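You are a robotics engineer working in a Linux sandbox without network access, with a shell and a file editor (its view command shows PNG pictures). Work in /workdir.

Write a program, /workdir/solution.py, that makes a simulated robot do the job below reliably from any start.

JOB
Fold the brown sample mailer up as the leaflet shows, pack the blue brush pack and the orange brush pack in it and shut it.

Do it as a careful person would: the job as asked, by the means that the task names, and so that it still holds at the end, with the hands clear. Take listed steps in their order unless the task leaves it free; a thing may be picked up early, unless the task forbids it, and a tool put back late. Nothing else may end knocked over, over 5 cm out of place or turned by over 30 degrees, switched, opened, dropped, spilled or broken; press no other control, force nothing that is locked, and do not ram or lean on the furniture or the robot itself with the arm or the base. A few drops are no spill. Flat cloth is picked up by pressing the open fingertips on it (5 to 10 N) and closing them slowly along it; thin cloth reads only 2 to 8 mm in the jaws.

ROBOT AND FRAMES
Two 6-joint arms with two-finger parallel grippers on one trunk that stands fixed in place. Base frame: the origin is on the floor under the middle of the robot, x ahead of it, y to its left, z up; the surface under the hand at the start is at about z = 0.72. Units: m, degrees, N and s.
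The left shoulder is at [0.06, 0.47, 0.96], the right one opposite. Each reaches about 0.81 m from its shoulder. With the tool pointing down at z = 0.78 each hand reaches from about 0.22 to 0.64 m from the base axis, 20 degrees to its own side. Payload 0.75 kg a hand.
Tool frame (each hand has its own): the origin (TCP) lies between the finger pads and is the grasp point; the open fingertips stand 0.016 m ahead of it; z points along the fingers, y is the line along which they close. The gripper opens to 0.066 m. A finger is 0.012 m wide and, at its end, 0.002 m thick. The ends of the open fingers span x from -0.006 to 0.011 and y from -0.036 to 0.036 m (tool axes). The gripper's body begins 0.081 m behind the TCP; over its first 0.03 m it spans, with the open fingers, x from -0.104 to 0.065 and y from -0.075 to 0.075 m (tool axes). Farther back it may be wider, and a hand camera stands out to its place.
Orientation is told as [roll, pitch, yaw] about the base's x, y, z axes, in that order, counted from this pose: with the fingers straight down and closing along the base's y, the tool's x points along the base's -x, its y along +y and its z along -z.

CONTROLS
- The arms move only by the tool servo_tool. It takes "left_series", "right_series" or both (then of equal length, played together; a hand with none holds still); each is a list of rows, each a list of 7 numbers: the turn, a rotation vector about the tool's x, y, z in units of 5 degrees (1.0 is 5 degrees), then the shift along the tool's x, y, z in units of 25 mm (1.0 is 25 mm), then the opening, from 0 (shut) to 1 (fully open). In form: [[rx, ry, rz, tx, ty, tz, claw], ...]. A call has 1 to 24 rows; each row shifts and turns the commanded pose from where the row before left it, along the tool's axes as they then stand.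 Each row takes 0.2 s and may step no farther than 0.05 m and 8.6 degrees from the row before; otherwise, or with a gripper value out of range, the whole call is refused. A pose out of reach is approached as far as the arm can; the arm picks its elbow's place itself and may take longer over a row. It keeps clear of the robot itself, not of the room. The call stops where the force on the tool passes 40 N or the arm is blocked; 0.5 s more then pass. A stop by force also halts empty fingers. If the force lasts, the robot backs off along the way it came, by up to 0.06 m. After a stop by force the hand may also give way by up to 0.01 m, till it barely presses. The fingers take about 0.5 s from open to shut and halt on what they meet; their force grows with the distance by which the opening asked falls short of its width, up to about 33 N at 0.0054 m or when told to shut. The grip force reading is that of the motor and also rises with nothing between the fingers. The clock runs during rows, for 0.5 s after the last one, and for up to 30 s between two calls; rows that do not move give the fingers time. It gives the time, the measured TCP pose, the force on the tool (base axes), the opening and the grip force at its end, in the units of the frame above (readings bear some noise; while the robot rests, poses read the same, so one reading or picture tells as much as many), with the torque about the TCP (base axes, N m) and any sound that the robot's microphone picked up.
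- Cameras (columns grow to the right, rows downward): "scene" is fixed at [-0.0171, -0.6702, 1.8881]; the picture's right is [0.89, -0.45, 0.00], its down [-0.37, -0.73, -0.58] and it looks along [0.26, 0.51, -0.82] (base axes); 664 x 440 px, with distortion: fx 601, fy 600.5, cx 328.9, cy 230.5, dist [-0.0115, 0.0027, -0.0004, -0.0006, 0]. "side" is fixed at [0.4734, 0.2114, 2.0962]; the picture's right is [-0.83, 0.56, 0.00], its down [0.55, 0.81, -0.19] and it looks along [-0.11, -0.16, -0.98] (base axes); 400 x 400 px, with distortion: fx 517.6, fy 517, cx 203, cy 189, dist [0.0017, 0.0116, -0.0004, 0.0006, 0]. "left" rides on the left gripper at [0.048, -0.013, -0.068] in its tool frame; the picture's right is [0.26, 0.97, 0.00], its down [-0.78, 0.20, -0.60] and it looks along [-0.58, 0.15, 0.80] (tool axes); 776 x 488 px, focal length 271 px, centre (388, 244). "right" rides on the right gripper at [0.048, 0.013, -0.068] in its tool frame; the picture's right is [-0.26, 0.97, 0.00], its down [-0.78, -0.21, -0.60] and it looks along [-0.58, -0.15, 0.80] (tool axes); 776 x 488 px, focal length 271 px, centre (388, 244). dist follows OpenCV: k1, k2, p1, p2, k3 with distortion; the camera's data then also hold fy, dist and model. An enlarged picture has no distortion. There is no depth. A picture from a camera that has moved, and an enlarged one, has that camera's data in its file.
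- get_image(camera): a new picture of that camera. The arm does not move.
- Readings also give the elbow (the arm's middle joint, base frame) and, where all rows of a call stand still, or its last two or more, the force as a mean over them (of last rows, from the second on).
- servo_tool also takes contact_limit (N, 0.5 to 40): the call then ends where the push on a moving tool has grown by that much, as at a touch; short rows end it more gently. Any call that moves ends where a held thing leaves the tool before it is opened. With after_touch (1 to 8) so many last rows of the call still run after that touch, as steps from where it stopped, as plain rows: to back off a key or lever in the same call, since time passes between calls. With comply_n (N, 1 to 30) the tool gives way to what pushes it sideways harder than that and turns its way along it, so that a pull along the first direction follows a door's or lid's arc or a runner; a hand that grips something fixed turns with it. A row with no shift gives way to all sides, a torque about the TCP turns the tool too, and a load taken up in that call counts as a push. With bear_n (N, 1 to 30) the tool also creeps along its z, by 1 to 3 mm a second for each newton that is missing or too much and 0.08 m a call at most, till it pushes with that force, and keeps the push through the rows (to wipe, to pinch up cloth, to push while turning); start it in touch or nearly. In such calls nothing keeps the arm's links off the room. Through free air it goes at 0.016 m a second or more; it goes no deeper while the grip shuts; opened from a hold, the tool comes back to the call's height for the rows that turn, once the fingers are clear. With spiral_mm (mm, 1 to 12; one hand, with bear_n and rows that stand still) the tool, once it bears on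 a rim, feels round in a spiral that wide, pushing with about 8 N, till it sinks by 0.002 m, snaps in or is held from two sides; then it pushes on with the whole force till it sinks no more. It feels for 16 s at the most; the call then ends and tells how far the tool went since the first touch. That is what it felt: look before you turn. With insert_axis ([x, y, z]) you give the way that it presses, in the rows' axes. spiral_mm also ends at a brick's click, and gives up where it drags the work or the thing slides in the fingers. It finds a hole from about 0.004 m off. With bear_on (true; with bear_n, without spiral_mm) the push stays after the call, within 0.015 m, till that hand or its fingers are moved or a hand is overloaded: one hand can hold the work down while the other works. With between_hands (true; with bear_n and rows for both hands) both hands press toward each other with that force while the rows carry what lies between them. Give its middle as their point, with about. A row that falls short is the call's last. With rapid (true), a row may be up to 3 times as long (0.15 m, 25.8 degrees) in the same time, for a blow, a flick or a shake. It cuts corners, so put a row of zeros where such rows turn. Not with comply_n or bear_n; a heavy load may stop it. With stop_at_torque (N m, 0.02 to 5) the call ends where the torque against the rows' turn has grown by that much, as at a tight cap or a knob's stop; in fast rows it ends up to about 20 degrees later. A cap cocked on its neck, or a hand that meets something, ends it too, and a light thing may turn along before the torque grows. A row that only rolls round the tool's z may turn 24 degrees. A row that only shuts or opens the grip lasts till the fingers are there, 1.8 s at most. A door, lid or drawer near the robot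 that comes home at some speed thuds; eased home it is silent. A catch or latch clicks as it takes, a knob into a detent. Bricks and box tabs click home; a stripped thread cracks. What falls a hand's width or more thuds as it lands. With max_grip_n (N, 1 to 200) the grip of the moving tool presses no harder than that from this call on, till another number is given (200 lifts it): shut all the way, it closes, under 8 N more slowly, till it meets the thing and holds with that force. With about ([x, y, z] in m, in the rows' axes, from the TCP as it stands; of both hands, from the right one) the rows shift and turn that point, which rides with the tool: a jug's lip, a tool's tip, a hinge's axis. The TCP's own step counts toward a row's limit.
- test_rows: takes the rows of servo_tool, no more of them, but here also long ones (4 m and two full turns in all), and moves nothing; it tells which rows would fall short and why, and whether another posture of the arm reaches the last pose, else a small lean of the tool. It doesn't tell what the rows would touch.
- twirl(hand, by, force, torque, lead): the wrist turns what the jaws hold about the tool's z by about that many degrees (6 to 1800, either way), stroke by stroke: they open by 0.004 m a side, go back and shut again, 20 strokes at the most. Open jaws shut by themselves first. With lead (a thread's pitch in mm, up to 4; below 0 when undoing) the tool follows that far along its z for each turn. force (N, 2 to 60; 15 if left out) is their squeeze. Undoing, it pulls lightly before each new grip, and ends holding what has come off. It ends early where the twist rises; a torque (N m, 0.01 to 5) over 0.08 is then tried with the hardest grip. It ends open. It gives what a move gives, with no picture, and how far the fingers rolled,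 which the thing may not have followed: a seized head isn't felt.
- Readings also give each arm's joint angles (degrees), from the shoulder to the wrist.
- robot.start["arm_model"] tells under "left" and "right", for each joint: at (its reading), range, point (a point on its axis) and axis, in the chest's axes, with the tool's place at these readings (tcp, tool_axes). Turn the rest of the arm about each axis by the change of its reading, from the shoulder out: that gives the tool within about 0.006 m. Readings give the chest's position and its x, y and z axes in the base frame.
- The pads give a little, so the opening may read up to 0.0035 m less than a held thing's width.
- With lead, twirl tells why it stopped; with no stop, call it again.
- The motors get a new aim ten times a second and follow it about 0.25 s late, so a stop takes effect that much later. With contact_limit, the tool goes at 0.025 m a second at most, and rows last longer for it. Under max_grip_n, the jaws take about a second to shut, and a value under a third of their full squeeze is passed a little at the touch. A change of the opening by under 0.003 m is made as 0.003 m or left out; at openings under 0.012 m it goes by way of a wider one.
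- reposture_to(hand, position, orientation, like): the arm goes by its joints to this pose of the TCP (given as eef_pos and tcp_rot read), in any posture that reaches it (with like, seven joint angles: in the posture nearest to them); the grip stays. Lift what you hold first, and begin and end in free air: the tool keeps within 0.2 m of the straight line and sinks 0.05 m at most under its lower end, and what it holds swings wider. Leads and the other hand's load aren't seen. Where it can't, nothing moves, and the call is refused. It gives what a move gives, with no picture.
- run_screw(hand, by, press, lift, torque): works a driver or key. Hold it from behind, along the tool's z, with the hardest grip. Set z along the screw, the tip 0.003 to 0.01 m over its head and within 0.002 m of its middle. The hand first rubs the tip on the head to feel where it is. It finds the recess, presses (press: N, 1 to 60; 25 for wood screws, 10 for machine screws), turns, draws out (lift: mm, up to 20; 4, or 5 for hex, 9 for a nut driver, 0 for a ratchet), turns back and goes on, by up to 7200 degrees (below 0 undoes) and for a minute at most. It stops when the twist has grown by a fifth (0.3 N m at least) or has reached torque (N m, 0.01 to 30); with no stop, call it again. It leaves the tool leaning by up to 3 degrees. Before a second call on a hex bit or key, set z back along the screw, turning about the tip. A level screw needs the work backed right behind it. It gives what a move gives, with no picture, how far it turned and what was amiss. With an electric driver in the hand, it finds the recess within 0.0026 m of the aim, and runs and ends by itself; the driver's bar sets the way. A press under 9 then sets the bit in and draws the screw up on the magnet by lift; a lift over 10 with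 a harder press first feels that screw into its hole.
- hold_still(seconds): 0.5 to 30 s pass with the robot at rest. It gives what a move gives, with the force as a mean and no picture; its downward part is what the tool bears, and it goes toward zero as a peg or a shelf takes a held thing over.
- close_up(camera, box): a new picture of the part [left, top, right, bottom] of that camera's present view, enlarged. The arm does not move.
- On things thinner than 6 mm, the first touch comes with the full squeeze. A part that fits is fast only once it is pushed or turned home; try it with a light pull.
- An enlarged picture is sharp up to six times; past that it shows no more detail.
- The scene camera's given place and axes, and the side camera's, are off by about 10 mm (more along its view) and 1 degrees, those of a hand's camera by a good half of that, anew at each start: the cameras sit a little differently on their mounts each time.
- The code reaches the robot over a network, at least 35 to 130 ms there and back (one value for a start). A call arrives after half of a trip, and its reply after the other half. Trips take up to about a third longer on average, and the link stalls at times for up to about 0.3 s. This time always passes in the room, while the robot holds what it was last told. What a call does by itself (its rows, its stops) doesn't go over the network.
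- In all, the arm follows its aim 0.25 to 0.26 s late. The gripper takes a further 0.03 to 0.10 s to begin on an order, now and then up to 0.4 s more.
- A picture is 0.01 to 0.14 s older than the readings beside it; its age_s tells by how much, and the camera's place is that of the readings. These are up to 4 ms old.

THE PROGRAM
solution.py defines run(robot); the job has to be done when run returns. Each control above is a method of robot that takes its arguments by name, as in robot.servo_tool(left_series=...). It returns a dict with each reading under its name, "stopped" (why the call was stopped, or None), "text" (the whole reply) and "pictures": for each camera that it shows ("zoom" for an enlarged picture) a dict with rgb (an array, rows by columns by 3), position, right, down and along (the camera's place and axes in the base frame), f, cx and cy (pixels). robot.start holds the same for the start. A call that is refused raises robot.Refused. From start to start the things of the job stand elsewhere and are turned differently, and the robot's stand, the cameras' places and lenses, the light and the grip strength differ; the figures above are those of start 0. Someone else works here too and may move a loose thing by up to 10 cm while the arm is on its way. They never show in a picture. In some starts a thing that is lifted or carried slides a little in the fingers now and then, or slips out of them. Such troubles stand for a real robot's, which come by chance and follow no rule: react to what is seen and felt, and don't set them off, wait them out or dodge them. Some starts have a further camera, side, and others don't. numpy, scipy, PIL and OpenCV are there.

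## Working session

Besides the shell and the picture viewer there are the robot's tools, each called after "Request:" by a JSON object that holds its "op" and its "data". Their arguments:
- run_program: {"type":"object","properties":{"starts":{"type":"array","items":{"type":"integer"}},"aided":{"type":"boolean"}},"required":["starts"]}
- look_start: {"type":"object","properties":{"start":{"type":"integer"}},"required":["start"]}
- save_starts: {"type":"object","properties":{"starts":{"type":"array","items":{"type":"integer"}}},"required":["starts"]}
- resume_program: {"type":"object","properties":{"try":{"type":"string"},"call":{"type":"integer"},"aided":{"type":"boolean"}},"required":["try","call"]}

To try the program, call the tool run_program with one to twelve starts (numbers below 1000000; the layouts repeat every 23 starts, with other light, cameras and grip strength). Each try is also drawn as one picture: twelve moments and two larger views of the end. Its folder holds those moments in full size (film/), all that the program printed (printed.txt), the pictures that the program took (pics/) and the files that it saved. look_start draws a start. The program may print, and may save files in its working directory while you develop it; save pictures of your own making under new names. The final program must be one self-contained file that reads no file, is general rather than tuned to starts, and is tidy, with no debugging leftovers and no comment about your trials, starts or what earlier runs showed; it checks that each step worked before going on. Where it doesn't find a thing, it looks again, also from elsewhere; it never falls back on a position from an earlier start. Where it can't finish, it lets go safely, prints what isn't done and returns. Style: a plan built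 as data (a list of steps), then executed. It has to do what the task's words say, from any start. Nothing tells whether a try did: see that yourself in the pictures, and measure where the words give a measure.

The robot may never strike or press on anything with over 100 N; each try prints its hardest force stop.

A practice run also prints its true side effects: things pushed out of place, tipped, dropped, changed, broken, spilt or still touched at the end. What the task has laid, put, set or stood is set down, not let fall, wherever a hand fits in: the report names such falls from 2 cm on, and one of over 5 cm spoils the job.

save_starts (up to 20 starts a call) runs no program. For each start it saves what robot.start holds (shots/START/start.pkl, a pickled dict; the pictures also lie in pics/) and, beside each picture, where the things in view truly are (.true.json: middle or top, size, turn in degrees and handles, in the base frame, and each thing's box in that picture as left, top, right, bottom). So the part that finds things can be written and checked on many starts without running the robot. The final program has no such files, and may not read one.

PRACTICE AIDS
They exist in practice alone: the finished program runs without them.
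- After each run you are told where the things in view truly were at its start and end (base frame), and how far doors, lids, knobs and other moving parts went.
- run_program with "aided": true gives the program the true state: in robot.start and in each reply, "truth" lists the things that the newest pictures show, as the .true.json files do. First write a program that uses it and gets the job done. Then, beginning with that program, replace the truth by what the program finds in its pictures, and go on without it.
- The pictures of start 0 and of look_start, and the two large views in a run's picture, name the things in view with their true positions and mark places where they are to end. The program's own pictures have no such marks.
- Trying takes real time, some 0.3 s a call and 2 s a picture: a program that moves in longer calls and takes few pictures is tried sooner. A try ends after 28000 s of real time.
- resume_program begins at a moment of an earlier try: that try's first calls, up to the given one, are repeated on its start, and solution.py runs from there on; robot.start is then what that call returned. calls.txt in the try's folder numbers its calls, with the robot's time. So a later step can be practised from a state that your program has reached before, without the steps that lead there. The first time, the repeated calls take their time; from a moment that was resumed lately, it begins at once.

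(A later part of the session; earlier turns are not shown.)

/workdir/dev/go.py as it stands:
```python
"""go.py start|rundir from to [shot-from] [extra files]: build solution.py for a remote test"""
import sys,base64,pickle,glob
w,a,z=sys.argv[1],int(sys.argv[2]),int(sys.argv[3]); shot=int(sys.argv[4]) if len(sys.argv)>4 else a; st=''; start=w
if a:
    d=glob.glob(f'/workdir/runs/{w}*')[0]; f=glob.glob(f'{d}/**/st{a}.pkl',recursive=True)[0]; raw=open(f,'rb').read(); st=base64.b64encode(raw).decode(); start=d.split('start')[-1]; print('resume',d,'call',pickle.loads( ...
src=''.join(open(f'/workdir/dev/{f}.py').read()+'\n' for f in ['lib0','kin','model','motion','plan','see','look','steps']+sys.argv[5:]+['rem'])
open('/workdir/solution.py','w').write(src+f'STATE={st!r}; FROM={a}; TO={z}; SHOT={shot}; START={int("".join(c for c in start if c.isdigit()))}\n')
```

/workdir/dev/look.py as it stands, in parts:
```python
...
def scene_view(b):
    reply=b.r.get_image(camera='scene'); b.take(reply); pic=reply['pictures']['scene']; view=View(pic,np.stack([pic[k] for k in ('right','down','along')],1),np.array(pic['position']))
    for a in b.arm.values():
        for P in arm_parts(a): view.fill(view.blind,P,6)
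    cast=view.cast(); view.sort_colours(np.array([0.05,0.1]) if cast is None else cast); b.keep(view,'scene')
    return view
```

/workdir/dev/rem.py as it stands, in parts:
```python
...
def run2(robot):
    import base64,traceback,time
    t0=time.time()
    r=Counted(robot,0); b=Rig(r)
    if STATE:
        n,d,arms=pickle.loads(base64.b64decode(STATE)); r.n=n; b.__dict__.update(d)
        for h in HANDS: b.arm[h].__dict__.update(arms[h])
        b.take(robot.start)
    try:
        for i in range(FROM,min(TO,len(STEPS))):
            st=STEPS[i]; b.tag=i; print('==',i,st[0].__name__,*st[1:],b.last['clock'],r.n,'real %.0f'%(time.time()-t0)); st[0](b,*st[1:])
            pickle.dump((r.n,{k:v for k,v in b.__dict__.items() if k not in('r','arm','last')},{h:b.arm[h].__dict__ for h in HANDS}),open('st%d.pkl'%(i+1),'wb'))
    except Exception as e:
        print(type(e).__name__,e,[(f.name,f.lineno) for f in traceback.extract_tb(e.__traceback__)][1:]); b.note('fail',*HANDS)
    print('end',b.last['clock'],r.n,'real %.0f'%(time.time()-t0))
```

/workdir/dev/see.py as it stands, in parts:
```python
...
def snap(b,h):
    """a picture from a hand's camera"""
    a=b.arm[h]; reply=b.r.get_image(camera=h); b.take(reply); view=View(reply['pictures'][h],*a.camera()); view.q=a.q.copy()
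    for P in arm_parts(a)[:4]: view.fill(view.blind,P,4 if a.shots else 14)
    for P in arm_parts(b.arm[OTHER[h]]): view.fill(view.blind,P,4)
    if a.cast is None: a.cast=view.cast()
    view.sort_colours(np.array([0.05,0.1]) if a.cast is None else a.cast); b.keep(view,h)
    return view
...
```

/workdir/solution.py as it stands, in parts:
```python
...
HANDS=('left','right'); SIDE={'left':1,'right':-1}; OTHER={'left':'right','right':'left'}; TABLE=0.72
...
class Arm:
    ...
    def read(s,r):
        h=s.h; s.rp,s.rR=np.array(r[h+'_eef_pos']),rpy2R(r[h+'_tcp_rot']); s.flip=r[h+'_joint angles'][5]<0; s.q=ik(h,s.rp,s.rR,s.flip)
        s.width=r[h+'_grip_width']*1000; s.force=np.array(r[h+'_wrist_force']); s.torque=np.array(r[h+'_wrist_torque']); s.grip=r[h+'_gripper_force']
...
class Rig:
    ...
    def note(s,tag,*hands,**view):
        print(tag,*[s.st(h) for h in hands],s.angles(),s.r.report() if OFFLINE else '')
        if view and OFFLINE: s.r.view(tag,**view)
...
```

```bash
cd /workdir/dev && cat steps.py drv.py all.sh x3.py
```

```text
HOME={'left':np.array([5,-15,105.]),'right':np.array([30,-5,95.])}
def radial(h,p): return unit([p[0]-0.06,p[1]-0.47*SIDE[h],0])
def home(b,*hands):
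    for h in hands: travel(b,h,np.r_[HOME[h],b.arm[h].qg[3:]])
BODY=np.array([(x,y,-70) for x in (-30,30) for y in (-76,76)]+[(-104,y,-85) for y in (-24,24)]+[(66,y,-72) for y in (-27,27)]+[(x,y,-130) for x in (-35,35) for y in (-40,40)])/1000
def margin(h,p,R):
    q=ik(h,p,R); B=p+BODY@R.T
    return -99 if q is None else min(*(q-LOW),*(HIGH-q),q[4]-10,300*np.maximum(B[:,0]-0.175,B[:,2]-0.87).min())
SPOTS={'left':[(15,125,9),(85,65,9),(-20,200,9)],'right':[(0,-208,9),(15,-130,9),(85,-70,9)]}
def leaning(b,h,spots,way):
    """the spot and the most upright way in which the shut fingertips can follow the mailer"""
    options=[]
    for i,P in enumerate(np.array(spots,float)):
        out=radial(h,b.c+b.M@P/1000)@b.M
        for t in range(-15,54,4):
            p,R,_=w=b.tip(P,UPWARD*cos(t)-out*sin(t),out)
            spare=min(margin(h,p+shift_of(b,P,pose),R) for pose in [pose_of(b)]+way[2::3]); options.append((min(spare,6)-0.03*abs(t)-i,spare,P,w))
    _,spare,P,w=max(options,key=lambda o:o[0])
    return (P,w) if spare>0 else None
def shift_of(b,P,pose): return np.array([*pose[:2],TABLE])-b.c+(ex([0,0,pose[2]])-b.M)@P/1000
def approach(b,rise=90,back=0,flip=False,**goals):
    up={h:(w[0]-w[1][:,2]*back/1000+UPWARD*rise/1000,w[1],w[2]) for h,w in goals.items()}
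    for h,w in up.items(): travel(b,h,b.arm[h].joints(*w[:2],flip),w[2])
    b.move(step=0.02,free=True,**{h:[(w[0]-w[1][:,2]*back/1000,w[1],w[2])]*(back>0)+[w] for h,w in goals.items()})
def leave(b,*hands,rise=90,back=0):
    for h in hands: b.arm[h].bear=np.zeros(3)
    b.move(step=0.02,**{h:[b.here(h,back=back)]*(back>0)+[b.here(h,(0,0,rise),back)] for h in hands})
def outline(angles,below=0.035):
    Rs,ts=panel_frames(angles); P=np.einsum('nij,nj->ni',Rs[S_PANEL],S_POINT)+ts[S_PANEL]
    return P[(S_HINGE<0)&(P[:,2]<below),:2]
def pose_of(b): return np.array([*b.c[:2],rv(b.M)[2]])
def set_pose(b,pose): b.c=np.array([*pose[:2],TABLE]); b.M=ex([0,0,pose[2]])
def tray_gap(b,P):
    q=(P-b.tray[:2])@ex([0,0,b.tray[2]])[:2,:2]
    return np.linalg.norm(np.maximum(abs(q)-[0.085,0.095],0),axis=1).min()
def find_place(b,P,best,scale,front=0.1):
    """the clear place for an outline that is nearest to the best one, and a way there"""
    start=pose_of(b); floor=np.array(PANELS['floor'][3])/1000; gap=min(0.015,tray_gap(b,placed(P,start))-0.002)
    grid=np.stack(np.meshgrid(np.arange(0.29,0.47,0.005),np.arange(-0.04,0.36,0.01),np.arange(-40,21,2)),-1).reshape(-1,3)
    for goal in grid[np.argsort((((grid-best)/scale)**2).sum(1))]*[1,1,np.pi/180]:
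        Q=placed(P,goal)
        if min(Q[:,0].min(),goal[0]-front*np.cos(goal[2]))>0.178 and Q[:,0].max()<b.span[1]+0.003 and placed(floor,goal)[:,0].min()>b.span[0]-0.015 and tray_gap(b,Q)>0.016 and tray_gap(b,placed(P*0.5,goal))>0: break
    for y in np.arange(goal[1],0.4,0.01):
        via=np.array([goal[0],y,goal[2]])
        if all(tray_gap(b,placed(P,start+(via-start)*u))>gap for u in np.linspace(0,1,15)): break
    return [p+(q-p)*u for p,q in ((start,via),(via,goal)) for u in np.arange(1,7)/6 if np.abs(q-p).max()>1e-3]
def carry(b,h,way):
    p,R=b.arm[h].goal; p,R=(p-b.c)@b.M,b.M.T@R; turns=[ex([0,0,w[2]]) for w in way]
    b.norec=True
    if way: b.move(step=0.015,ang=3,**{h:[(np.array([*w[:2],TABLE])+M@p,M@R,0) for w,M in zip(way,turns)]}); set_pose(b,way[-1])
    b.norec=False; b.note('carried to %s'%(pose_of(b)*[1,1,57.3]).round(3),h)
def note_room(b):
    x=placed(outline({}),pose_of(b))[:,0]; b.span=x.min(),x.max(); b.leaflet=x.max()+0.005,b.c[1]
def survey(b):
    b.ang=dict.fromkeys(HINGES,0); b.tray=np.array([0.45,-0.18,0])
    for h in HANDS: b.swing(h,np.r_[HOME[h],0,90,45]); b.jaws(h,66)
    if OFFLINE: b.look(); t=b.T['black sample tray']; b.tray=np.array([*t['centre'][:2],np.radians(t['yaw'])]); return note_room(b)
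    view=scene_view(b); pose,match,share=locate(view,view.brown,OUTLINES,TABLE,(0.39,0.19),0.18,np.radians(np.arange(-60,61,3)),0.006)
    print('scene',pose*[1,1,57.3],match,share); set_pose(b,pose); note_room(b); b.places=[pose]
    for h in HANDS: gather(b,h,7); note_room(b); home(b,h); b.compare()
    b.tray=np.array([*(np.array(b.T['blue brush pack']['centre'])+b.T['orange brush pack']['centre'])[:2]/2,np.radians(b.T['blue brush pack']['yaw']-90)])
def slide(b,way,grips):
    """press on the flat blank with the fingertips and lead it along"""
    hold(b,7,**{h:w for h,(_,w) in grips.items()})
    for i in range(0,len(way),3):
        if i: b.press(tries=1,**{h:(0,0,-7) for h in grips})
        b.move(step=0.008,**{h:[(b.arm[h].goal[0]+shift_of(b,P,w),b.arm[h].goal[1],0) for w in way[i:i+3]] for h,(P,_) in grips.items()}); set_pose(b,way[i+2])
    b.note('dragged %s'%(pose_of(b)*[1,1,57.3]).round(3),*grips)
    leave(b,*grips,rise=60); OFFLINE or snap(b,'left'); b.look()
def drag(b):
    for attempt in range(4):
        way=find_place(b,outline({}),(0.36,0.15,-12),(0.015,0.03,10),0.172)
        if not way or attempt and (abs(way[-1]-pose_of(b))<[0.012,0.02,0.1]).all(): return
        grips={h:leaning(b,h,SPOTS[h],way) for h in HANDS}
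        if not all(grips.values()):
            way=find_place(b,outline({}),(0.36,0.15,np.degrees(pose_of(b)[2])),(0.03,0.03,0.1)); grips={'left':leaning(b,'left',[(15,0,9)],way)}
        slide(b,way,grips)
def recalibrate(b):
    if OFFLINE: return home(b,*HANDS)
    b.places.append(pose_of(b)); home(b,'left')
    for h in HANDS[::-1]: gather(b,h,5); home(b,h); b.compare()
def hold(b,force,rise=90,**goals):
    approach(b,rise,**goals); b.settle(*goals,tol=0.002)
    b.move(step=0.003,**{h:[b.here(h,(0,0,-4))] for h in goals}); b.press(**{h:(0,0,-force) for h in goals})
def lever(b,h,panel,hinge,out,length,top=44,press=12,squeeze=9):
    """stand one fingertip behind a flat panel's hinge, squeeze its free edge with the other and roll the hand"""
    hinge,out=np.array([*hinge,0.]),np.array([*out,0.]); r=max(-2.5,length+3-66); wide=min(66,length+4-r); lean=-np.degrees(2.5/wide)
    def at(a,w,z=0): return leaned(b,hinge+out*r+UPWARD*(2.7+2*sin(max(a,0))+z),UPWARD*cos(a)-out*sin(a),-out*cos(a)-UPWARD*sin(a),w,{},most=0 if a<1 else 8)
    def st(tag): b.note('%s %s %s'%(tag,(b.finger(h,-out)-hinge).round(1),(b.finger(h,out)-hinge).round(1)),h)
    way,flip=steer(b,h,[at(lean,wide,4),at(lean,wide,-0.5)]+[at(a,length-r-1) for a in np.linspace(0,top,5)[1:]])
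    approach(b,rise=60,flip=flip,**{h:way[0]}); b.settle(h); b.move(step=0.002,**{h:way[1:2]})
    b.press(tries=1,**{h:(0,0,-press)}); st('pressed'); b.jaws(h,0,squeeze); st('bite')
    b.move(step=0.004,ang=2,kw={'resume':False},**{h:[(p,R,0) for p,R,_ in way[2:]]}); st('rolled')
    a=b.arm[h]; a.goal=a.pose; a.qg=a.q.copy(); a.bear=np.zeros(3); a.claw=max(0,a.width-2)
    b.move(**{h:[b.here(h,(0,0,2)),b.here(h,(0,0,5)),b.here(h,(0,0,9),0,a.claw+9),b.here(h,(0,0,14),8,66),b.here(h,(0,0,18),22,66)]}); b.note('let go',h)
def stand_up(b,h,hinge,out,length,mount):
    """sweep a lifted panel upright with the outer finger and take hold of it"""
    hinge,out=np.array([*hinge,0.]),np.array([*out,0.])
    at=lambda r,z,w=66:b.tip(hinge+out*r+UPWARD*z,out*sin(6)+UPWARD*cos(6),mount,w,out)
    b.move(step=0.015,ang=6,**{h:[at(length+6,45),at(length+6,9)]}); b.note('under',h)
    b.move(step=0.006,**{h:[at(length*cos(a),z,w) for a,z,w in ((18,9,66),(30,17,66),(45,29,56),(60,38,40),(72,42,24))]+[at(44*cos(84)+1.4,44,2.7)]})
    b.jaws(h,0); b.note('pinched',h,az=90,el=10)
def front_wall(b):
    h='left'; Y=45
    for attempt in range(3):
        lever(b,h,'front',(-51.5,0),(-1,0),53.5,press=20,squeeze=18); leave(b,h); OFFLINE or snap(b,h); b.look(); b.note('after',h)
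        if b.ang['front']>12: break
    if not OFFLINE: return
    hold(b,14,right=b.tip((22,-55,9),(-0.12,-0.6,0.79),(0.6,1,0))); stand_up(b,h,(-51.5,Y),(-1,0),62.4,(0,1,0))
    leave(b,'right',rise=80,back=90); b.arm[h].bear=np.array([0,0,-1.])
    carry(b,h,find_place(b,outline({'front':85}),(0.335,0.18,-2),(0.02,0.03,4),0.145)); b.arm[h].bear=np.array([0,0,-4.])
    roll=lambda a:b.on('front',{'front':a},(-95.5,Y,0),(-1,0,0),(0,1,0))
    b.move(**{h:[roll(a) for a in np.linspace(84,142,7)[1:]]}); b.note('over',h,az=90,el=10); b.wait(4)
    b.move(**{h:[roll(a) for a in np.linspace(142,85,7)[1:]]}); b.arm[h].bear=np.zeros(3); b.jaws(h,40); b.note('off',h)
    leave(b,h,rise=90); b.look(); assert b.ang['front']>70
def back_wall(b):
    name='back'; e=1; ear='bearL'; h='left'; out=(e,0,0); under=(0,0,-1)
    hold(b,12,right=b.tip((20,-203,9),(0.2,-0.55,0.8),(0,1,0)))
    lever(b,h,ear,(80,90),(0,1),48); leave(b,h,rise=100)
    fork=lambda a,d,z,up,w=66,th=0:b.on(ear,{name:th,ear:a},(e*97,90+d,z),(e*sin(15),cos(15)*cos(up),cos(15)*sin(up)),out,w,under)
    b.look(); approach(b,flip=True,**{h:fork(15,68,-9,28)}); b.settle(h); b.note('before',h)
    b.move(step=0.006,**{h:[fork(18,36,-6,26),fork(32,34,-3,14),fork(46,30,-1.5,0),fork(46,16,-1.5,0),fork(46,16,-1.5,0,14)]})
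    b.jaws(h,0,28); b.note('ear gripped',h)
    b.arm[h].bear=np.array([0,0,-2.])
    roll=lambda th:b.on(ear,{name:th,ear:np.interp(th,[0,45,85],[46,33,0])},(e*97,106,0),(e*sin(15),cos(15),0),out)
    b.move(**{h:[roll(th) for th in np.linspace(0,104,15)[1:]]}); b.note('roll',h)
    b.wait(2); b.move(**{h:[roll(th) for th in (90,80,70,60)]}); b.arm[h].bear=np.zeros(3); b.jaws(h,40); b.note('rest',h)
    b.look()
    deep=lambda th,y=81,w=0:b.on(name,{name:th},(e*105,y,0),(e*sin(25),cos(25),0),out,w)
    th=b.ang[name]; b.move(**{h:[deep(th,110,40),deep(th,81,40)]}); b.jaws(h,0); b.note('wall gripped',h); b.arm[h].bear=np.array([0,0,-2.])
    b.move(**{h:[deep(t) for t in np.linspace(th,120,9)[1:]]}); b.note('roll',h,az=90,el=30)
    def push(th,r,u):
        lag=u*(th-112); n=np.array([-e*sin(lag),0,-cos(lag)]); rad=np.array([e*cos(lag),0,-sin(lag)])
        return b.on(name,{name:th},(e*(51.5+r),81,-1.35),rad*sin(25+5*u)+np.array([0,cos(25),0])+n*0.15*u,rad,3+u*47,under)
    b.move(step=0.003,**{h:[push(122,53,0.5),push(124,52,1)]}); b.note('open',h,az=90,el=5)
    b.move(step=0.004,**{h:[push(130,49,1),push(136,47,1),push(141,46,1)]}); b.note('push',h)
    b.press(**{h:b.M@[-4,0,-11]}); b.note('pressed',h,az=90,el=5); b.wait(4); b.arm[h].bear=np.zeros(3)
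    back=lambda th:b.on(name,{name:th},(e*98,81,-1.35),(e*sin(25),cos(25),-0.1),out,50,under)
    b.arm[h].claw=55; b.move(**{h:[w[:2]+(55,) for w in (push(126,46,1),back(112),back(100),back(88),back(75))]}); b.note('off',h)
    leave(b,h,back=80); leave(b,'right'); b.note('done',h,az=200); b.look(); assert b.ang['back']>70
def take_front(b,h,route=()):
    """hold the mailer by its front wall"""
    s=SIDE[h]; leans=[(t,m) for t in range(4,45,8) for m in (s,-s)]
    def grip(a,w):
        ws=[b.on('front',{'front':a},(-95.5,s*58,0),(-cos(t),s*sin(t),0),(0,m,0),w) for t,m in leans]
        return np.array([x[0] for x in ws]),np.array([x[1] for x in ws]),w,{'front':0},(),np.array([((t-18)/10)**2+4*(m!=s) for t,m in leans])
    def later(c,M): p,R,*rest=grip(88,0); T=M@b.M.T; return c+(p-b.c)@T.T,T@R,0,dict.fromkeys(HINGES,0),(),0
    poses=[(np.array([*w[:2],TABLE]),ex([0,0,w[2]])) for w in [pose_of(b),*route[2::3]]]; c,M=poses[-1]
    way,flip=steer(b,h,[grip(b.ang['front'],30),grip(88,0)]+[later(*w) for w in poses]+[later(c+UPWARD*0.016,M@ex([0,0.31,0]))],rigid=True)
    approach(b,rise=60,back=30,flip=flip,**{h:way[0]}); b.jaws(h,0); b.note('front gripped',h)
    b.arm[h].bear=np.array([0,0,-2.]); b.move(**{h:way[1:2]})
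def bear_down(b,h,force=10): b.arm[h].bear=np.array([0,0,-force]); b.move(**{h:[b.here(h)]})
def let_go(b,h): b.arm[h].bear=np.zeros(3); b.move(**{h:[b.here(h,width=30)]}); leave(b,h,back=40,rise=80); home(b,h)
def shift(b,h,best,scale):
    route=find_place(b,outline(b.ang),best,scale,0.14); take_front(b,h,route); carry(b,h,route); bear_down(b,h); b.look()
def to_place3(b): home(b,'right'); shift(b,'left',(0.345,0.12,0),(0.03,0.03,8))
def ear(b,h,name):
    s=SIDE[h]; e=1 if name=='back' else -1; panel=name[0]+'ear'+h[0].upper(); start=b.ang[panel]
    def at(a,gap=0,rise=0):
        A={name:np.interp(a,[0,60],[b.ang[name],88]),panel:a}
        return poke(b,point(panel,A,(e*74,s*129,-4.5-gap))+UPWARD*rise,A,[panel])
    way,flip=steer(b,h,[poke(b,np.array([e*80,s*158,48]),{},[panel]),at(start,12,4)]+[at(a) for a in np.linspace(start,144,9)]+[at(a) for a in (120,98,80)]+[at(80,14,4),poke(b,np.array([e*15,s*140,55]),{panel:80},[panel])])
    approach(b,rise=60,flip=flip,**{h:way[0]}); b.note('start',h)
    b.move(step=0.012,ang=6,**{h:way[1:11]}); b.note('ear in',h,az=90*s,el=50,half=0.17); b.wait(3)
    b.move(step=0.02,ang=7,**{h:way[11:]}); leave(b,h,rise=55); b.note('ear done',h); b.look()
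def swap(b,h): let_go(b,OTHER[h]); b.look(); take_front(b,h); bear_down(b,h); b.look()
def side(b,h):
    s=SIDE[h]; X=6; n=h[0].upper(); chain=[k+n for k in ('outer','top','inner')]; g=OTHER[h]; flat=dict.fromkeys(chain,0)
    on=lambda r,*angles:point(chain[2],dict(zip(chain,angles)),(X,s*r,-1.35))
    def finger(which,P,up,w,most=32): return leaned(b,np.array(P,float),np.array([0,s*cos(up),sin(up)]),which*np.array([0,-s*sin(up),cos(up)]),w,flat,most=most)
    def pinch(T,d,low):
        A=np.array([X,s*94.5,low]); across=A-on(163+d,90,T/2,T/2)
        return leaned(b,A,unit(np.cross([s,0,0],across)),across,np.linalg.norm(across),{**flat,'fear'+n:0,'bear'+n:0},most=32)
    enter=[finger(-1,(-24,s*y,z),45,66,16) for y,z in ((241,13),(208,11))]
    rise=[finger(-1,on(r,*A),up,66) for r,A,up in ((172,(12,1,1),42),(168,(30,2,1),38),(170,(50,3,2),32),(174,(72,4,3),28),(180,(90,12,8),26))]
    again=[finger(-1,(X,s*y,z),up,w) for y,z,up,w in ((150,68,26,66),(215,54,30,66),(255,42,34,66),(252,31,36,32))]+[finger(1,(X,s*205,58),36,32)]+[finger(1,on(r,*A),up,w) for r,A,up,w in ((192,(48,3,2),32,36),(192,(70,6,4),27,42),(192,(88,12,8),22,46))]
    roll=[pinch(*w) for w in ((45,30,52),(68,31,50),(90,32,44),(105,32,41),(120,32,40),(135,32,38),(150,32,36),(165,32,34),(178,32,32.3))]
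    way,flip=steer(b,h,enter+rise+again+roll)
    p,R=b.arm[g].goal; edge=b.c+b.M@[0.0515,0,0]; turn=ex(b.M[:,1]*np.radians(18))
    b.arm[g].bear=np.zeros(3); b.move(**{g:[(edge+turn@(p-edge),turn@R,0)]})
    approach(b,rise=50,back=10,flip=flip,**{h:way[0]}); b.note('before',h)
    b.move(step=0.008,**{h:way[1:2]}); b.note('in',h)
    b.arm[g].bear=np.array([0,0,-10.]); b.move(**{g:[(p,R,0)]})
    for i,k in ((2,7),(7,12),(12,15),(15,16),(16,18),(18,20),(20,22),(22,24)):
        if i==7: b.wait(2)
        b.move(step=0.016 if i==7 else 0.008,**{h:way[i:k]}); b.note('roll%d'%k,h,az=180,el=3,at=(0,s*80,60),half=0.16)
    b.shot('rolled',h); b.jaws(h,0,20); b.wait(2); b.note('pinched',h); b.jaws(h,26); leave(b,h,back=50,rise=50); b.note('side done',h,az=200); b.look()
STEPS=[(survey,),(drag,),(recalibrate,),(front_wall,),(back_wall,),(to_place3,),(ear,'right','back'),(ear,'right','front'),(swap,'right'),(ear,'left','back'),(ear,'left','front'),(side,'left'),(swap,'left'),(side,'right')]
import sys,os,traceback
import sim
for _f in ('lib0','kin','model','motion','plan','see','look','steps'): exec(compile(open(f'/workdir/dev/{_f}.py').read(),_f,'exec'))
OFFLINE=True
if os.environ.get('X'): exec(compile(open('/workdir/dev/'+os.environ['X']+'.py').read(),'x','exec'))
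n,a,z=map(int,sys.argv[1:4]); kw=eval('dict(%s)'%(sys.argv[4] if len(sys.argv)>4 else ''))
r=sim.Robot(n,**kw); b=Rig(r); os.makedirs('/tmp/ck',exist_ok=True)
if a:
    st,d=pickle.load(open(f'/tmp/ck/{n}_{a}.pkl','rb')); r.restore(st); b.__dict__.update(d)
try:
    for i in range(a,min(z,len(STEPS))):
        print('==',i,STEPS[i][0].__name__,*STEPS[i][1:],'t=%.0f calls=%d'%(r.d.time,r.calls)); STEPS[i][0](b,*STEPS[i][1:])
        pickle.dump((r.state(),{k:v for k,v in b.__dict__.items() if k!='r'}),open(f'/tmp/ck/{n}_{i+1}.pkl','wb'))
except Exception: print(traceback.format_exc(limit=-4)); b.note('fail',*HANDS,az=200)
if r.frames: r.frames=r.frames[-16:]; r.sheet()
#!/bin/bash
# all.sh from to "grep pattern" kw layouts...
a=$1; z=$2; pat=$3; kw=$4; shift 4; mkdir -p /tmp/out
printf '%s\n' "$@" | OMP_NUM_THREADS=1 xargs -P2 -I{} sh -c "python3 drv.py {} $a $z '$kw' > /tmp/out/{}.txt 2>&1"
for n in "$@"; do grep -E "^($pat|fail|Short|Runt|.*Error)" /tmp/out/$n.txt | sed "s/^/$n: /" | cut -c1-${W:-130}; done
def snap(b,h): b.note('snap %s'%b.arm[h].q.round(),h)
def add_shot(b,h,v): b.arm[h].shots.append((0,b.arm[h].q))
def cal(b):
    for h in HANDS: gather(b,h,7); home(b,h)
STEPS.insert(1,(cal,))
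```

```bash
cd /workdir/dev && sed -i "s/reply=b.r.get_image(camera=h); b.take(reply)/reply=b.r.get_image(camera=h); b.upd(reply)/" see.py && sed -i "s/reply=b.r.get_image(camera='scene'); b.take(reply)/reply=b.r.get_image(camera='scene'); b.upd(reply)/" look.py && python3 - <<'E'
s=open('rem.py').read()
s=s.replace("; b.note('fail',*HANDS)","\n        if hasattr(b,'c'): b.note('fail',*HANDS)")
open('rem.py','w').write(s)
E
python3 go.py 0 0 4; python3 -c "import ast;ast.parse(open('/workdir/solution.py').read())"; cat sim.py
```

```text
"""My own rough model of the cell, built from measurements; used to check motions before trying them."""
import sys,time,copy,mujoco
for _f in ('lib0','kin','model'): exec(open(f'/workdir/dev/{_f}.py').read())
from scipy.spatial import ConvexHull
LAY=json.load(open('/workdir/dev/lay.json'))
SIM_KP=np.array([2.7,4.8,4.5,1.5,2.8,0.5]); SIM_SAG=np.array([0,0.2,0.13,0.3,0.3,0]); SIM_PLAY=np.array([0.19,0.45,0.1,0.22,0.27,0.22]); SIM_PL=np.array([0,0.1,0.1,0,0,0])
LONG={'front':'front wall','back':'back wall','lid':'lid','tuck':'tuck flap'}
for n,s in (('L','left'),('R','right')):
    for k,v in dict(fear='front ear',bear='back ear',wing='lid wing',outer='outer wall',top='wall top',inner='inner wall').items(): LONG[k+n]=s+' '+v
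HLEN=dict(front=180,back=180,lid=164,tuck=157,fear=58,bear=58,wing=91,outer=106,top=97,inner=97)
EAR='ear'
def V(a): return ' '.join('%.6f'%x for x in np.ravel(a))
def build(lay,mu_t,mu_f,mu_c):
    mesh=[]; 
    def panel(n):
        par,h,ax,o=PANELS[n]; o=np.array(o,float)
        if n.startswith('inner'): o=np.array([p for p in o if abs(p[1])<226]); o[:,1]=np.clip(o[:,1],-224.4,224.4)
        o=o[ConvexHull(o).vertices]; area=ConvexHull(o).volume*1e-6
        v=np.array([(*p,z) for p in o for z in (-1.35,1.35)])/1000; mesh.append(f'<mesh name="{n}" vertex="{V(v)}"/>')
        g=f'<geom name="{n}" type="mesh" mesh="{n}" mass="{area*0.7}" friction="{mu_c}" rgba=".7 .5 .3 1"/>'
        if n=='front':
            g=''
            for k,o in enumerate(([(-51.5,90),(-113.9,90),(-113.9,11.5),(-105,7),(-51.5,7)],[(-51.5,-90),(-113.9,-90),(-113.9,-11.5),(-105,-7),(-51.5,-7)],[(-51.5,7),(-104.5,7),(-104.5,-7),(-51.5,-7)])):
                v=np.array([(*p,z) for p in o for z in (-1.35,1.35)])/1000; mesh.append(f'<mesh name="front{k}" vertex="{V(v)}"/>'); g+=f'<geom name="front{k}" type="mesh" mesh="front{k}" mass="{ConvexHull(o).volume*0.7e-6}" friction="{mu_c}" rgba=".7 .5 .3 1"/>'
        if n=='floor': g=f'<geom name="floor" type="box" size=".0515 .0933 .00135" mass="{area*0.7}" friction="{mu_c}" rgba=".7 .5 .3 1"/>'
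        kids=''.join(panel(m) for m in NAMES if PANELS[m][0]==n)
        if par is None:
            x,y,a=lay['m']; return f'<body name="floor" pos="{x} {y} .72135" euler="0 0 {a}"><freejoint name="floor"/>{g}{kids}</body>'
        k=0.16*(HLEN[n.rstrip('LR')]/106)**0.5
        return f'<body name="{n}"><joint name="{n}" pos="{h[0]/1000} {h[1]/1000} 0" axis="{ax[0]} {ax[1]} 0" stiffness="{k}" damping="{k*0.03}" armature="4e-5" range="-1.0 {2.8 if n[1:4]==EAR else 2.46}" solreflimit=".005 1" solimplimit=".99 .999 .001"/>{g}{kids}</body>'
    blank=panel('floor')
    for sg,nm in ((1,'p'),(-1,'m')):
        v=[(x,sg*y,z) for z,xs,ys in ((16,(-1,9),(0,2)),(-4,(-9,16),(0,10.6))) for x in xs for y in ys]; mesh.append(f'<mesh name="tip{nm}" vertex="{V(np.array(v)/1000)}"/>')
        v=[(x,sg*y,z) for z,xs,ys in ((-4,(-9,16),(1,10.6)),(-40,(-24,30),(4.4,26)),(-50,(-28,34),(5,26)),(-70,(-28,34),(6.7,26))) for x in xs for y in ys]; mesh.append(f'<mesh name="fin{nm}" vertex="{V(np.array(v)/1000)}"/>')
    arms=''; act=''; eq=''; exc=''
    for h,sg in (('left',1),('right',-1)):
        J=lambda i,ax:f'<joint name="{h}{i}" axis="{ax}" armature="{0.25 if i<3 else 0.04}" solreffriction=".004 1" solimpfriction=".999 .9999 .001" frictionloss="0.1"/>'
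        C=f'contype="{2 if sg>0 else 4}" conaffinity="{5 if sg>0 else 3}" friction="{mu_f}" rgba="{".3 .3 .5 1" if sg>0 else ".3 .5 .3 1"}" density="300" priority="1" solref=".004 1" solimp=".99 .998 .001"'
        fing=''.join(f'<body name="{h}f{nm}" gravcomp="1"><joint name="{h}f{nm}" type="slide" axis="0 {s} 0" range="0 .033" armature="0.5" damping="1"/><geom name="{h}.tip{nm}" type="mesh" mesh="tip{nm}" {C}/><geom name="{h}.fin{nm}" type="mesh" mesh="fin{nm}" {C}/></body>' for s,nm in ((1,'p'),(-1,'m')))
        arms+=f'''<body name="{h}0" pos=".06 {.47*sg} .96" gravcomp="1">{J(0,f"0 0 {-sg}")}<inertial pos="0 0 0" mass=".5" diaginertia=".01 .01 .01"/>
<body gravcomp="1">{J(1,"0 1 0")}<geom name="{h}.upper" type="box" pos="0 0 .15" size=".02 .04 .15" {C}/><body pos=".06 0 .3" gravcomp="1">{J(2,"0 1 0")}<geom name="{h}.fore" type="box" pos="0 0 .1" size=".025 .04 .1" {C}/>
<body pos="0 0 .3" gravcomp="1">{J(3,f"0 0 {-sg}")}<geom name="{h}.fore2" type="box" pos="0 0 -.04" size=".025 .04 .06" {C}/><body gravcomp="1">{J(4,"0 1 0")}<geom name="{h}.wrist" type="box" pos="0 0 .035" size=".03 .04 .04" {C}/>
<body name="{h}" pos="0 0 {HAND}" gravcomp="1">{J(5,f"0 0 {-sg}")}<geom name="{h}.rail" type="box" pos="0 0 -.085" size=".03 .076 .015" {C}/><geom name="{h}.motor" type="box" pos="0 0 -.115" size=".03 .035 .015" {C}/>
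<geom name="{h}.cam" type="box" pos=".048 {-sg*0.013} -.0835" size=".018 .014 .012" {C}/><geom name="{h}.mount" type="box" pos="-.067 0 -.108" size=".037 .024 .027" {C}/>{fing}</body></body></body></body></body></body>'''
        for i in range(6): act+=f'<position name="{h}{i}" joint="{h}{i}" kp="{SIM_KP[i]*57.3}" kv="{SIM_KP[i]*57.3*0.08}"/>'
        act+=f'<position name="{h}g" joint="{h}fp" kp="24000" kv="300" forcerange="-66 66"/>'
        eq+=f'<joint joint1="{h}fp" joint2="{h}fm" solref=".004 1" solimp=".99 .999 .001"/>'; exc+=f'<exclude body1="{h}fp" body2="{h}fm"/>'
    P=S_POINT[:,:2]@ex([0,0,lay['m'][2]])[:2,:2].T+lay['m'][:2]; lo,hi=P[:,0].min()-0.012,P[:,0].max()+0.02
    x,y,a=lay['tray']
    things=f'<body name="tray" pos="{x} {y} .722" euler="0 0 {np.radians(a)}"><freejoint/><geom name="tray" type="box" size=".085 .095 .002" mass=".12" rgba=".15 .15 .15 1"/>'
    things+=''.join(f'<geom name="tray.{i}" type="box" pos="{p}" size="{s}" mass=".005" rgba=".15 .15 .15 1"/>' for i,(p,s) in enumerate((('.083 0 .004','.002 .095 .002'),('-.083 0 .004','.002 .095 .002'),('0 .093 .004','.085 .002 .002'),('0 -.093 .004','.085 .002 .002'))))+'</body>'
    for (x,y,a),n,c in zip(lay['packs'],('blue','orange'),('.2 .3 .8 1','.9 .4 .1 1')): things+=f'<body name="{n}" pos="{x} {y} .733" euler="0 0 {np.radians(a)}"><freejoint/><geom name="{n}" type="box" size=".0675 .019 .009" mass=".03" rgba="{c}"/></body>'
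    return f'''<mujoco><compiler angle="radian" autolimits="true"/><option timestep="0.002" integrator="implicitfast" cone="elliptic" impratio="10" iterations="30" noslip_iterations="3" tolerance="1e-7"><flag multiccd="enable"/></option>
<default><geom solref=".006 1" solimp=".95 .99 .001" friction="{mu_c}"/></default><asset>{"".join(mesh)}</asset><worldbody>
<geom name="table" type="plane" pos="{lo+.4} .1 .72" size=".4 .8 .002" friction="{mu_t}" rgba=".75 .75 .75 1"/><geom name="platform" type="box" pos="0.04 0 .70" size=".12 .6 .133" rgba=".4 .4 .4 1"/>
<geom name="leaflet" type="box" pos="{hi+.045} .15 .865" euler="0 .3 0" size=".002 .25 .15" rgba="1 1 .9 1"/>{blank}{things}{arms}</worldbody><actuator>{act}</actuator><equality>{eq}</equality><contact>{exc}</contact></mujoco>'''
class Robot:
    class Refused(Exception): pass
    def __init__(s,n,err=0,seed=0,mu_t=0.5,mu_f=0.7,mu_c=0.5):
        s.m=m=mujoco.MjModel.from_xml_string(build(LAY[n],mu_t,mu_f,mu_c)); s.d=d=mujoco.MjData(m); rng=np.random.default_rng(seed)
        s.hq=np.array([m.joint(k).qposadr[0] for k in HINGES]); s.set=np.zeros(len(HINGES)); s.latched=set(); s.worked=np.zeros(len(HINGES)); s.hj=np.array([m.joint(k).id for k in HINGES]); s.k0=m.jnt_stiffness[s.hj].copy()
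        s.qi={h:np.array([m.joint(h+str(i)).qposadr[0] for i in range(6)]) for h in ('left','right')}; s.vi={h:np.array([m.joint(h+str(i)).dofadr[0] for i in range(6)]) for h in s.qi}
        s.ai={h:m.actuator(h+'0').id for h in s.qi}; s.bias={h:rng.normal(0,1,6)*err*np.array([.08,.08,.08,.2,.2,.4]) for h in s.qi}
        s.cmd={'left':(np.array([.33,.12,1.04]),R0),'right':(np.array([.39,-.25,1.04]),R0)}; s.aim={}; s.now={}; s.claw={}; s.jaw={}; s.hits={}; s.label=''; s.calls=0; s.frames=[]
        for h in s.qi:
            s.aim[h]=ik(h,*s.cmd[h]); s.now[h]=s.aim[h].copy(); d.qpos[s.qi[h]]=np.radians(s.aim[h]+s.bias[h]); s.claw[h]=1; s.jaw[h]=0.033
            for k in 'pm': d.qpos[m.joint(h+'f'+k).qposadr[0]]=0.033
        s.gname=[m.geom(i).name.replace('front0','front').replace('front1','front').replace('front2','front') for i in range(m.ngeom)]; s.maxgrip={h:200 for h in s.qi}
        s.wait(0.5); d.time=0; s.start=s.reply(None)
    def state(s): return copy.deepcopy(({k:v for k,v in s.__dict__.items() if k not in('m','d','frames','start')},s.d.qpos.copy(),s.d.qvel.copy(),s.d.time))
    def restore(s,st): s.__dict__.update(copy.deepcopy(st[0])); s.d.qpos[:]=st[1]; s.d.qvel[:]=st[2]; s.d.time=st[3]; s.wait(0.1); s.start=s.reply(None)
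    def wait(s,T):
        m,d=s.m,s.d
        for _ in range(int(round(T/0.1))):
            ff={}
            for h in s.qi:
                g=gravity(h,s.now[h]); ff[h]=SIM_SAG*g+np.array([0,0.15,-0.1,0,0,0])+s.bias[h]; m.dof_frictionloss[s.vi[h]]=SIM_KP*(SIM_PLAY+SIM_PL*abs(g))
                F=2*min(33,s.maxgrip[h]); m.actuator_forcerange[s.ai[h]+6]=(-F,66)
            for k in range(5):
                for h in s.qi:
                    s.now[h]+=(s.aim[h]-s.now[h])*0.16; d.ctrl[s.ai[h]:s.ai[h]+6]=np.radians(s.now[h]+ff[h])
                    v=0.0013 if s.maxgrip[h]>100 else 0.0006
                    s.jaw[h]+=np.clip((s.claw[h]*0.033 if s.claw[h]>0.001 else -0.003)-s.jaw[h],-v,v); d.ctrl[s.ai[h]+6]=s.jaw[h]
                th=np.degrees(d.qpos[s.hq]); e=th-s.set
                up=0.53*th-4; dn=th+np.maximum(8,0.3*s.set+8)
                s.set=np.where(e>0,np.maximum(s.set,up),np.minimum(s.set,dn)); s.set+=np.where(e>0,np.maximum(0.6*th-s.set,0),0)*0.02/2
                s.worked=np.maximum(s.worked,th); m.jnt_stiffness[s.hj]=s.k0*(0.5+1.25*np.exp(-s.worked/30))
                for n in 'LR':
                    i=[HINGES.index(k+n) for k in ('outer','top','inner')]
                    if n not in s.latched and th[i[0]]>84 and th[i].sum()>268 and th[i[1:]].sum()>176: s.latched.add(n); s.sound='click'
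                    if n in s.latched: s.set[i]=(92,92,92)
                m.qpos_spring[s.hq]=np.radians(s.set); mujoco.mj_step(m,d,10)
            s.scan()
    def scan(s):
        f=np.zeros(6); s.F={h:np.zeros(3) for h in s.qi}; tot={}
        for i,(a,b) in enumerate(s.d.contact.geom):
            A,B=s.gname[a],s.gname[b]; arm=[x.split('.')[0] in s.qi for x in (A,B)]
            if not any(arm) and not any(x.startswith(('tray','leaflet','platform')) for x in (A,B)): continue
            mujoco.mj_contactForce(s.m,s.d,i,f); F=s.d.contact.frame[i].reshape(3,3).T@f[:3]
            if arm[0]: s.F[A.split('.')[0]]-=F
            if arm[1]: s.F[B.split('.')[0]]+=F
            if not any(arm) and {A.split('.')[0],B.split('.')[0]}<={'tray','table','blue','orange'}: continue
            k=tuple(x for x in ((A,B) if arm[0] else (B,A))); tot[k]=tot.get(k,0)+f[0]
        for k,v in tot.items(): s.hits[k]=max(s.hits.get(k,0),v)
        s.touch=tot
    def report(s):
        t=' '.join('%s>%s:%.0f'%(a.replace('left','L').replace('right','R'),b,v) for (a,b),v in s.hits.items() if v>0.15); s.hits={}; return t
    def truth(s):
        d=s.d; out=[]
        for n,nm,off in (('floor','brown sample mailer',-90),('blue','blue brush pack',0),('orange','orange brush pack',0),('tray','black sample tray',0)):
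            b=d.body(n); R=b.xmat.reshape(3,3); out.append(dict(name=nm,centre=b.xpos.tolist(),yaw=np.degrees(np.arctan2(R[1,0],R[0,0]))+off,tilt=np.degrees(np.arccos(min(1,R[2,2])))))
        return out+[dict(name='brown sample mailer '+LONG[n],now=a) for n,a in zip(HINGES,np.degrees(d.qpos[s.hq]))]
    def reply(s,stop):
        r=dict(stopped=stop,text='stopped: '+stop if stop else '',clock=s.d.time,truth=s.truth(),pictures={}); r['text']+=s.__dict__.pop('sound',''); s.calls+=1
        if not r['text']: r['text']='clock'
        for h in s.qi:
            q=np.degrees(s.d.qpos[s.qi[h]])-s.bias[h]; p,R=fk(h,q)
            r.update({h+'_eef_pos':p.tolist(),h+'_tcp_rot':R2rpy(R).tolist(),h+'_wrist_force':s.F[h].tolist(),h+'_wrist_torque':[0,0,0],h+'_grip_width':max(0,2*s.d.qpos[s.m.joint(h+'fp').qposadr[0]]),h+'_gripper_force':max(0,-s.d.actuator_force[s.ai[h]+6]/2),h+'_joint angles':[*q[:2],0,*q[2:]]})
        return r
    def solve(s,h,p,R,like=None):
        q=ik(h,p,R,(s.aim[h][4] if like is None else like[5])<0)
        if q is None: raise RuntimeError(h+' out of reach')
        if abs(q[4])<5 and like is None or (q<[-175,-104,2,-175,-105,-175]).any() or (q>[175,70,178,175,126,175]).any(): raise RuntimeError(f'{h} joint limit {q.round()}')
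        return q
    def servo_tool(s,left_series=None,right_series=None,max_grip_n=None,**kw):
        ser={h:v for h,v in (('left',left_series),('right',right_series)) if v}; n=len(next(iter(ser.values()))); assert n<=24 and not kw,kw
        for h in ser:
            if max_grip_n: s.maxgrip[h]=max_grip_n
        for i in range(n):
            to={}; T=2; dc=False
            for h,v in ser.items():
                r=np.array(v[i]); p,R=s.cmd[h]
                if np.linalg.norm(r[:3])*5>8.6 or np.linalg.norm(r[3:6])>2 or not 0<=r[6]<=1: raise s.Refused(f'row {r}')
                s.cmd[h]=(p+R@r[3:6]*0.025,R@ex(np.radians(r[:3]*5))); to[h]=(s.aim[h],s.solve(h,*s.cmd[h])); T=max(T,int(np.ceil(abs(to[h][1]-to[h][0]).max()/9)))
                if abs(to[h][1]-to[h][0]).max()>40: raise RuntimeError(f'{h} joint jump {to[h]}')
                if not r[:6].any() and abs(r[6]-s.claw[h])>0.05: T=max(T,12 if s.maxgrip[h]<100 else 6)
                s.claw[h]=r[6]
            for k in range(T):
                for h,(a,b) in to.items(): s.aim[h]=a+(b-a)*(k+1)/T
                s.wait(0.1)
                big=max(np.linalg.norm(s.F[h]) for h in ser)>40; over=big and getattr(s,'big',False); s.big=big
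                if over:
                    for h in ser: s.aim[h]=np.degrees(s.d.qpos[s.qi[h]])-s.bias[h]; s.cmd[h]=fk(h,s.aim[h])
                    s.wait(0.5); return s.reply('force')
        s.wait(0.5); return s.reply(None)
    def reposture_to(s,hand,position,orientation,like=None):
        s.cmd[hand]=(np.array(position),rpy2R(orientation)); a,b=s.aim[hand],s.solve(hand,*s.cmd[hand],like); T=int(abs(b-a).max()/6)+3
        for k in range(T): s.aim[hand]=a+(b-a)*(k+1)/T; s.wait(0.1)
        s.wait(0.5); return s.reply(None)
    def hold_still(s,seconds): s.wait(seconds); return s.reply(None)
    def faces(s):
        m,d=s.m,s.d; out=[]
        for i in range(m.ngeom):
            if m.geom_type[i]==7: k=m.geom_dataid[i]; v=m.mesh_vert[m.mesh_vertadr[k]:m.mesh_vertadr[k]+m.mesh_vertnum[k]]
            else: v=np.array([(x,y,z) for x in(-1,1) for y in(-1,1) for z in(-1,1)])*m.geom_size[i]-[0,0,.002*(m.geom_type[i]==0)]
            out.append((s.gname[i],v@d.geom_xmat[i].reshape(3,3).T+d.geom_xpos[i],m.geom_rgba[i,:3]))
        return out
    def view(s,tag,az=200,el=35,half=0.2,at=(0,0,60),size=380):
        R=s.d.body('floor').xmat.reshape(3,3); M=ex([0,0,np.arctan2(R[1,0],R[0,0])]); c=s.d.body('floor').xpos+M@np.array(at)/1000
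        az,el=np.radians([az,el]); e=M@np.array([np.cos(az)*np.cos(el),np.sin(az)*np.cos(el),np.sin(el)]); u=M@np.array([-np.sin(az),np.cos(az),0]); w=np.cross(e,u)
        im=np.full((size,size,3),255,np.uint8); zb=np.full((size,size),-9.); Y,X=np.mgrid[:size,:size]; k=size/2/half
        for n,v,col in s.faces():
            if n in('platform','leaflet') and el<1 or n.endswith('upper'): continue
            q=np.stack([(v-c)@u*k+size/2,-(v-c)@w*k+size/2,(v-c)@e],1); H=ConvexHull(v)
            for eq in np.unique(H.equations.round(5),axis=0):
                if eq[:3]@e<=0.01: continue
                p=q[abs(v@eq[:3]+eq[3])<3e-5]
                if len(p)<3: continue
                poly=cv2.convexHull(np.round(p[:,:2]*16).astype(np.int32)); mk=np.zeros((size,size),np.uint8); cv2.fillConvexPoly(mk,poly,1,shift=4); cv2.polylines(mk,[poly],True,2,1,shift=4)
                nu,nw,ne=eq[:3]@u,eq[:3]@w,eq[:3]@e; i=np.nonzero(mk); z=np.clip(p[0,2]-((X[i]-p[0,0])*nu-(Y[i]-p[0,1])*nw)/k/ne,p[:,2].min(),p[:,2].max()); ok=z>zb[i]; j=(i[0][ok],i[1][ok])
                zb[j]=z[ok]; im[j]=np.clip(col*255*(0.8+0.4*eq[:3]@unit([-.4,.3,.85])),0,255)*np.where(mk[j]==2,0.6,1)[:,None]
        cv2.putText(im,tag,(3,14),0,0.45,(200,0,0),1); s.frames.append(im)
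    def sheet(s,cols=4):
        f=s.frames+[s.frames[0]*0]*(-len(s.frames)%cols)
        Image.fromarray(np.vstack([np.hstack(f[i:i+cols]) for i in range(0,len(f),cols)])).save('/workdir/pics/m.png')
if __name__=='__main__':
    r=Robot(12); t=time.time(); r.wait(5); print(time.time()-t,r.d.ncon,r.report()); r.view('a',half=.4); r.view('b',az=180,el=89,half=.4); r.sheet(2)
```

Request:
{"op": "run_program", "data": {"starts": [12], "aided": true}}

```text
start 12: the program ran to its end; ended at 215 s after 128 calls; force stops 0; side effects: none; picture: runs/044_start12/film.png
truly, at the start (base frame, m): brown sample mailer middle [0.359, 0.101, 0.721], turned -59.0 degrees; blue brush pack middle [0.473, -0.228, 0.733], turned -70.0 degrees; brown sample mailer inside top [0.362, 0.103, 0.723], turned -59.0 degrees; orange brush pack middle [0.398, -0.256, 0.733], turned -70.0 degrees; black sample tray middle [0.435, -0.242, 0.724], turned -160.0 degrees; brown sample mailer front wall middle [0.288, 0.058, 0.721], turned to 0.0 degrees (shut 90.0, open 0.0); brown sample mailer left outer wall middle [0.295, 0.208, 0.721], turned to -0.0 degrees (shut 90.0, open 0.0); brown sample mailer back wall middle [0.43, 0.143, 0.721], turned to -0.0 degrees (shut 90.0, open 0.0); brown sample mailer left front ear middle [0.231, 0.155, 0.721], turned to -0.0 degrees (shut 90.0, open 0.0); brown sample mailer left back ear middle [0.371, 0.239, 0.721], turned to 0.0 degrees (shut 90.0, open 0.0); brown sample mailer left wall top middle [0.277, 0.238, 0.721], turned to -0.0 degrees (shut 90.0, open 0.0); brown sample mailer right outer wall middle [0.423, -0.007, 0.721], turned to -0.0 degrees (shut 90.0, open 0.0); brown sample mailer right front ear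 middle [0.347, -0.038, 0.721], turned to -0.0 degrees (shut 90.0, open 0.0); brown sample mailer left inner wall middle [0.259, 0.267, 0.721], turned to -0.0 degrees (shut 90.0, open 0.0); brown sample mailer right back ear middle [0.487, 0.046, 0.721], turned to 0.0 degrees (shut 90.0, open 0.0); brown sample mailer right inner wall middle [0.459, -0.066, 0.721], turned to -0.0 degrees (shut 90.0, open 0.0)
truly, at the end (base frame, m): brown sample mailer middle [0.357, 0.149, 0.722], turned -93.0 degrees; blue brush pack middle [0.473, -0.228, 0.733], turned -70.0 degrees; brown sample mailer inside top [0.361, 0.149, 0.723], turned -93.0 degrees; orange brush pack middle [0.398, -0.256, 0.733], turned -70.0 degrees; brown sample mailer front wall middle [0.277, 0.153, 0.732], turned to 19.9 degrees (shut 90.0, open 0.0); brown sample mailer right front ear middle [0.272, 0.041, 0.732], turned to 0.0 degrees (shut 90.0, open 0.0); brown sample mailer left front ear middle [0.284, 0.266, 0.732], turned to 0.1 degrees (shut 90.0, open 0.0); brown sample mailer back wall middle [0.44, 0.145, 0.721], turned to 0.0 degrees (shut 90.0, open 0.0); brown sample mailer right outer wall middle [0.351, 0.024, 0.722], turned to 0.0 degrees (shut 90.0, open 0.0); brown sample mailer left outer wall middle [0.364, 0.274, 0.722], turned to 0.1 degrees (shut 90.0, open 0.0); brown sample mailer right wall top middle [0.349, -0.01, 0.722], turned to -0.0 degrees (shut 90.0, open 0.0); brown sample mailer right back ear middle [0.433, 0.033, 0.722], turned to 0.1 degrees (shut 90.0, open 0.0); brown sample mailer left wall top middle [0.366, 0.309, 0.722], turned to 0.5 degrees (shut 90.0, open 0.0); brown sample mailer left back ear middle [0.445, 0.257, 0.722], turned to 0.1 degrees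 (shut 90.0, open 0.0); brown sample mailer right inner wall middle [0.347, -0.044, 0.722], turned to 0.0 degrees (shut 90.0, open 0.0); brown sample mailer left inner wall middle [0.368, 0.343, 0.722], turned to -0.0 degrees (shut 90.0, open 0.0)
truly, parts that move: brown sample mailer front wall turns from 90 (shut) to 0 (open) degrees: 0 at the start, 0 to 46.6 on the way, 19.9 at the end; brown sample mailer left outer wall turns from 90 (shut) to 0 (open) degrees: -0 at the start, -0 to 0.3 on the way, 0.1 at the end; brown sample mailer back wall turns from 90 (shut) to 0 (open) degrees: -0 at the start, -0 to -0 on the way, 0 at the end; brown sample mailer left front ear turns from 90 (shut) to 0 (open) degrees: -0 at the start, -0 to 0.1 on the way, 0.1 at the end; brown sample mailer left back ear turns from 90 (shut) to 0 (open) degrees: 0 at the start, 0 to 0.1 on the way, 0.1 at the end; brown sample mailer left wall top turns from 90 (shut) to 0 (open) degrees: -0 at the start, -0 to 0.5 on the way, 0.5 at the end; brown sample mailer right outer wall turns from 90 (shut) to 0 (open) degrees: -0 at the start, -0 to 0.1 on the way, 0 at the end; brown sample mailer right front ear turns from 90 (shut) to 0 (open) degrees: -0 at the start, -0 to -0 on the way, 0 at the end
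```

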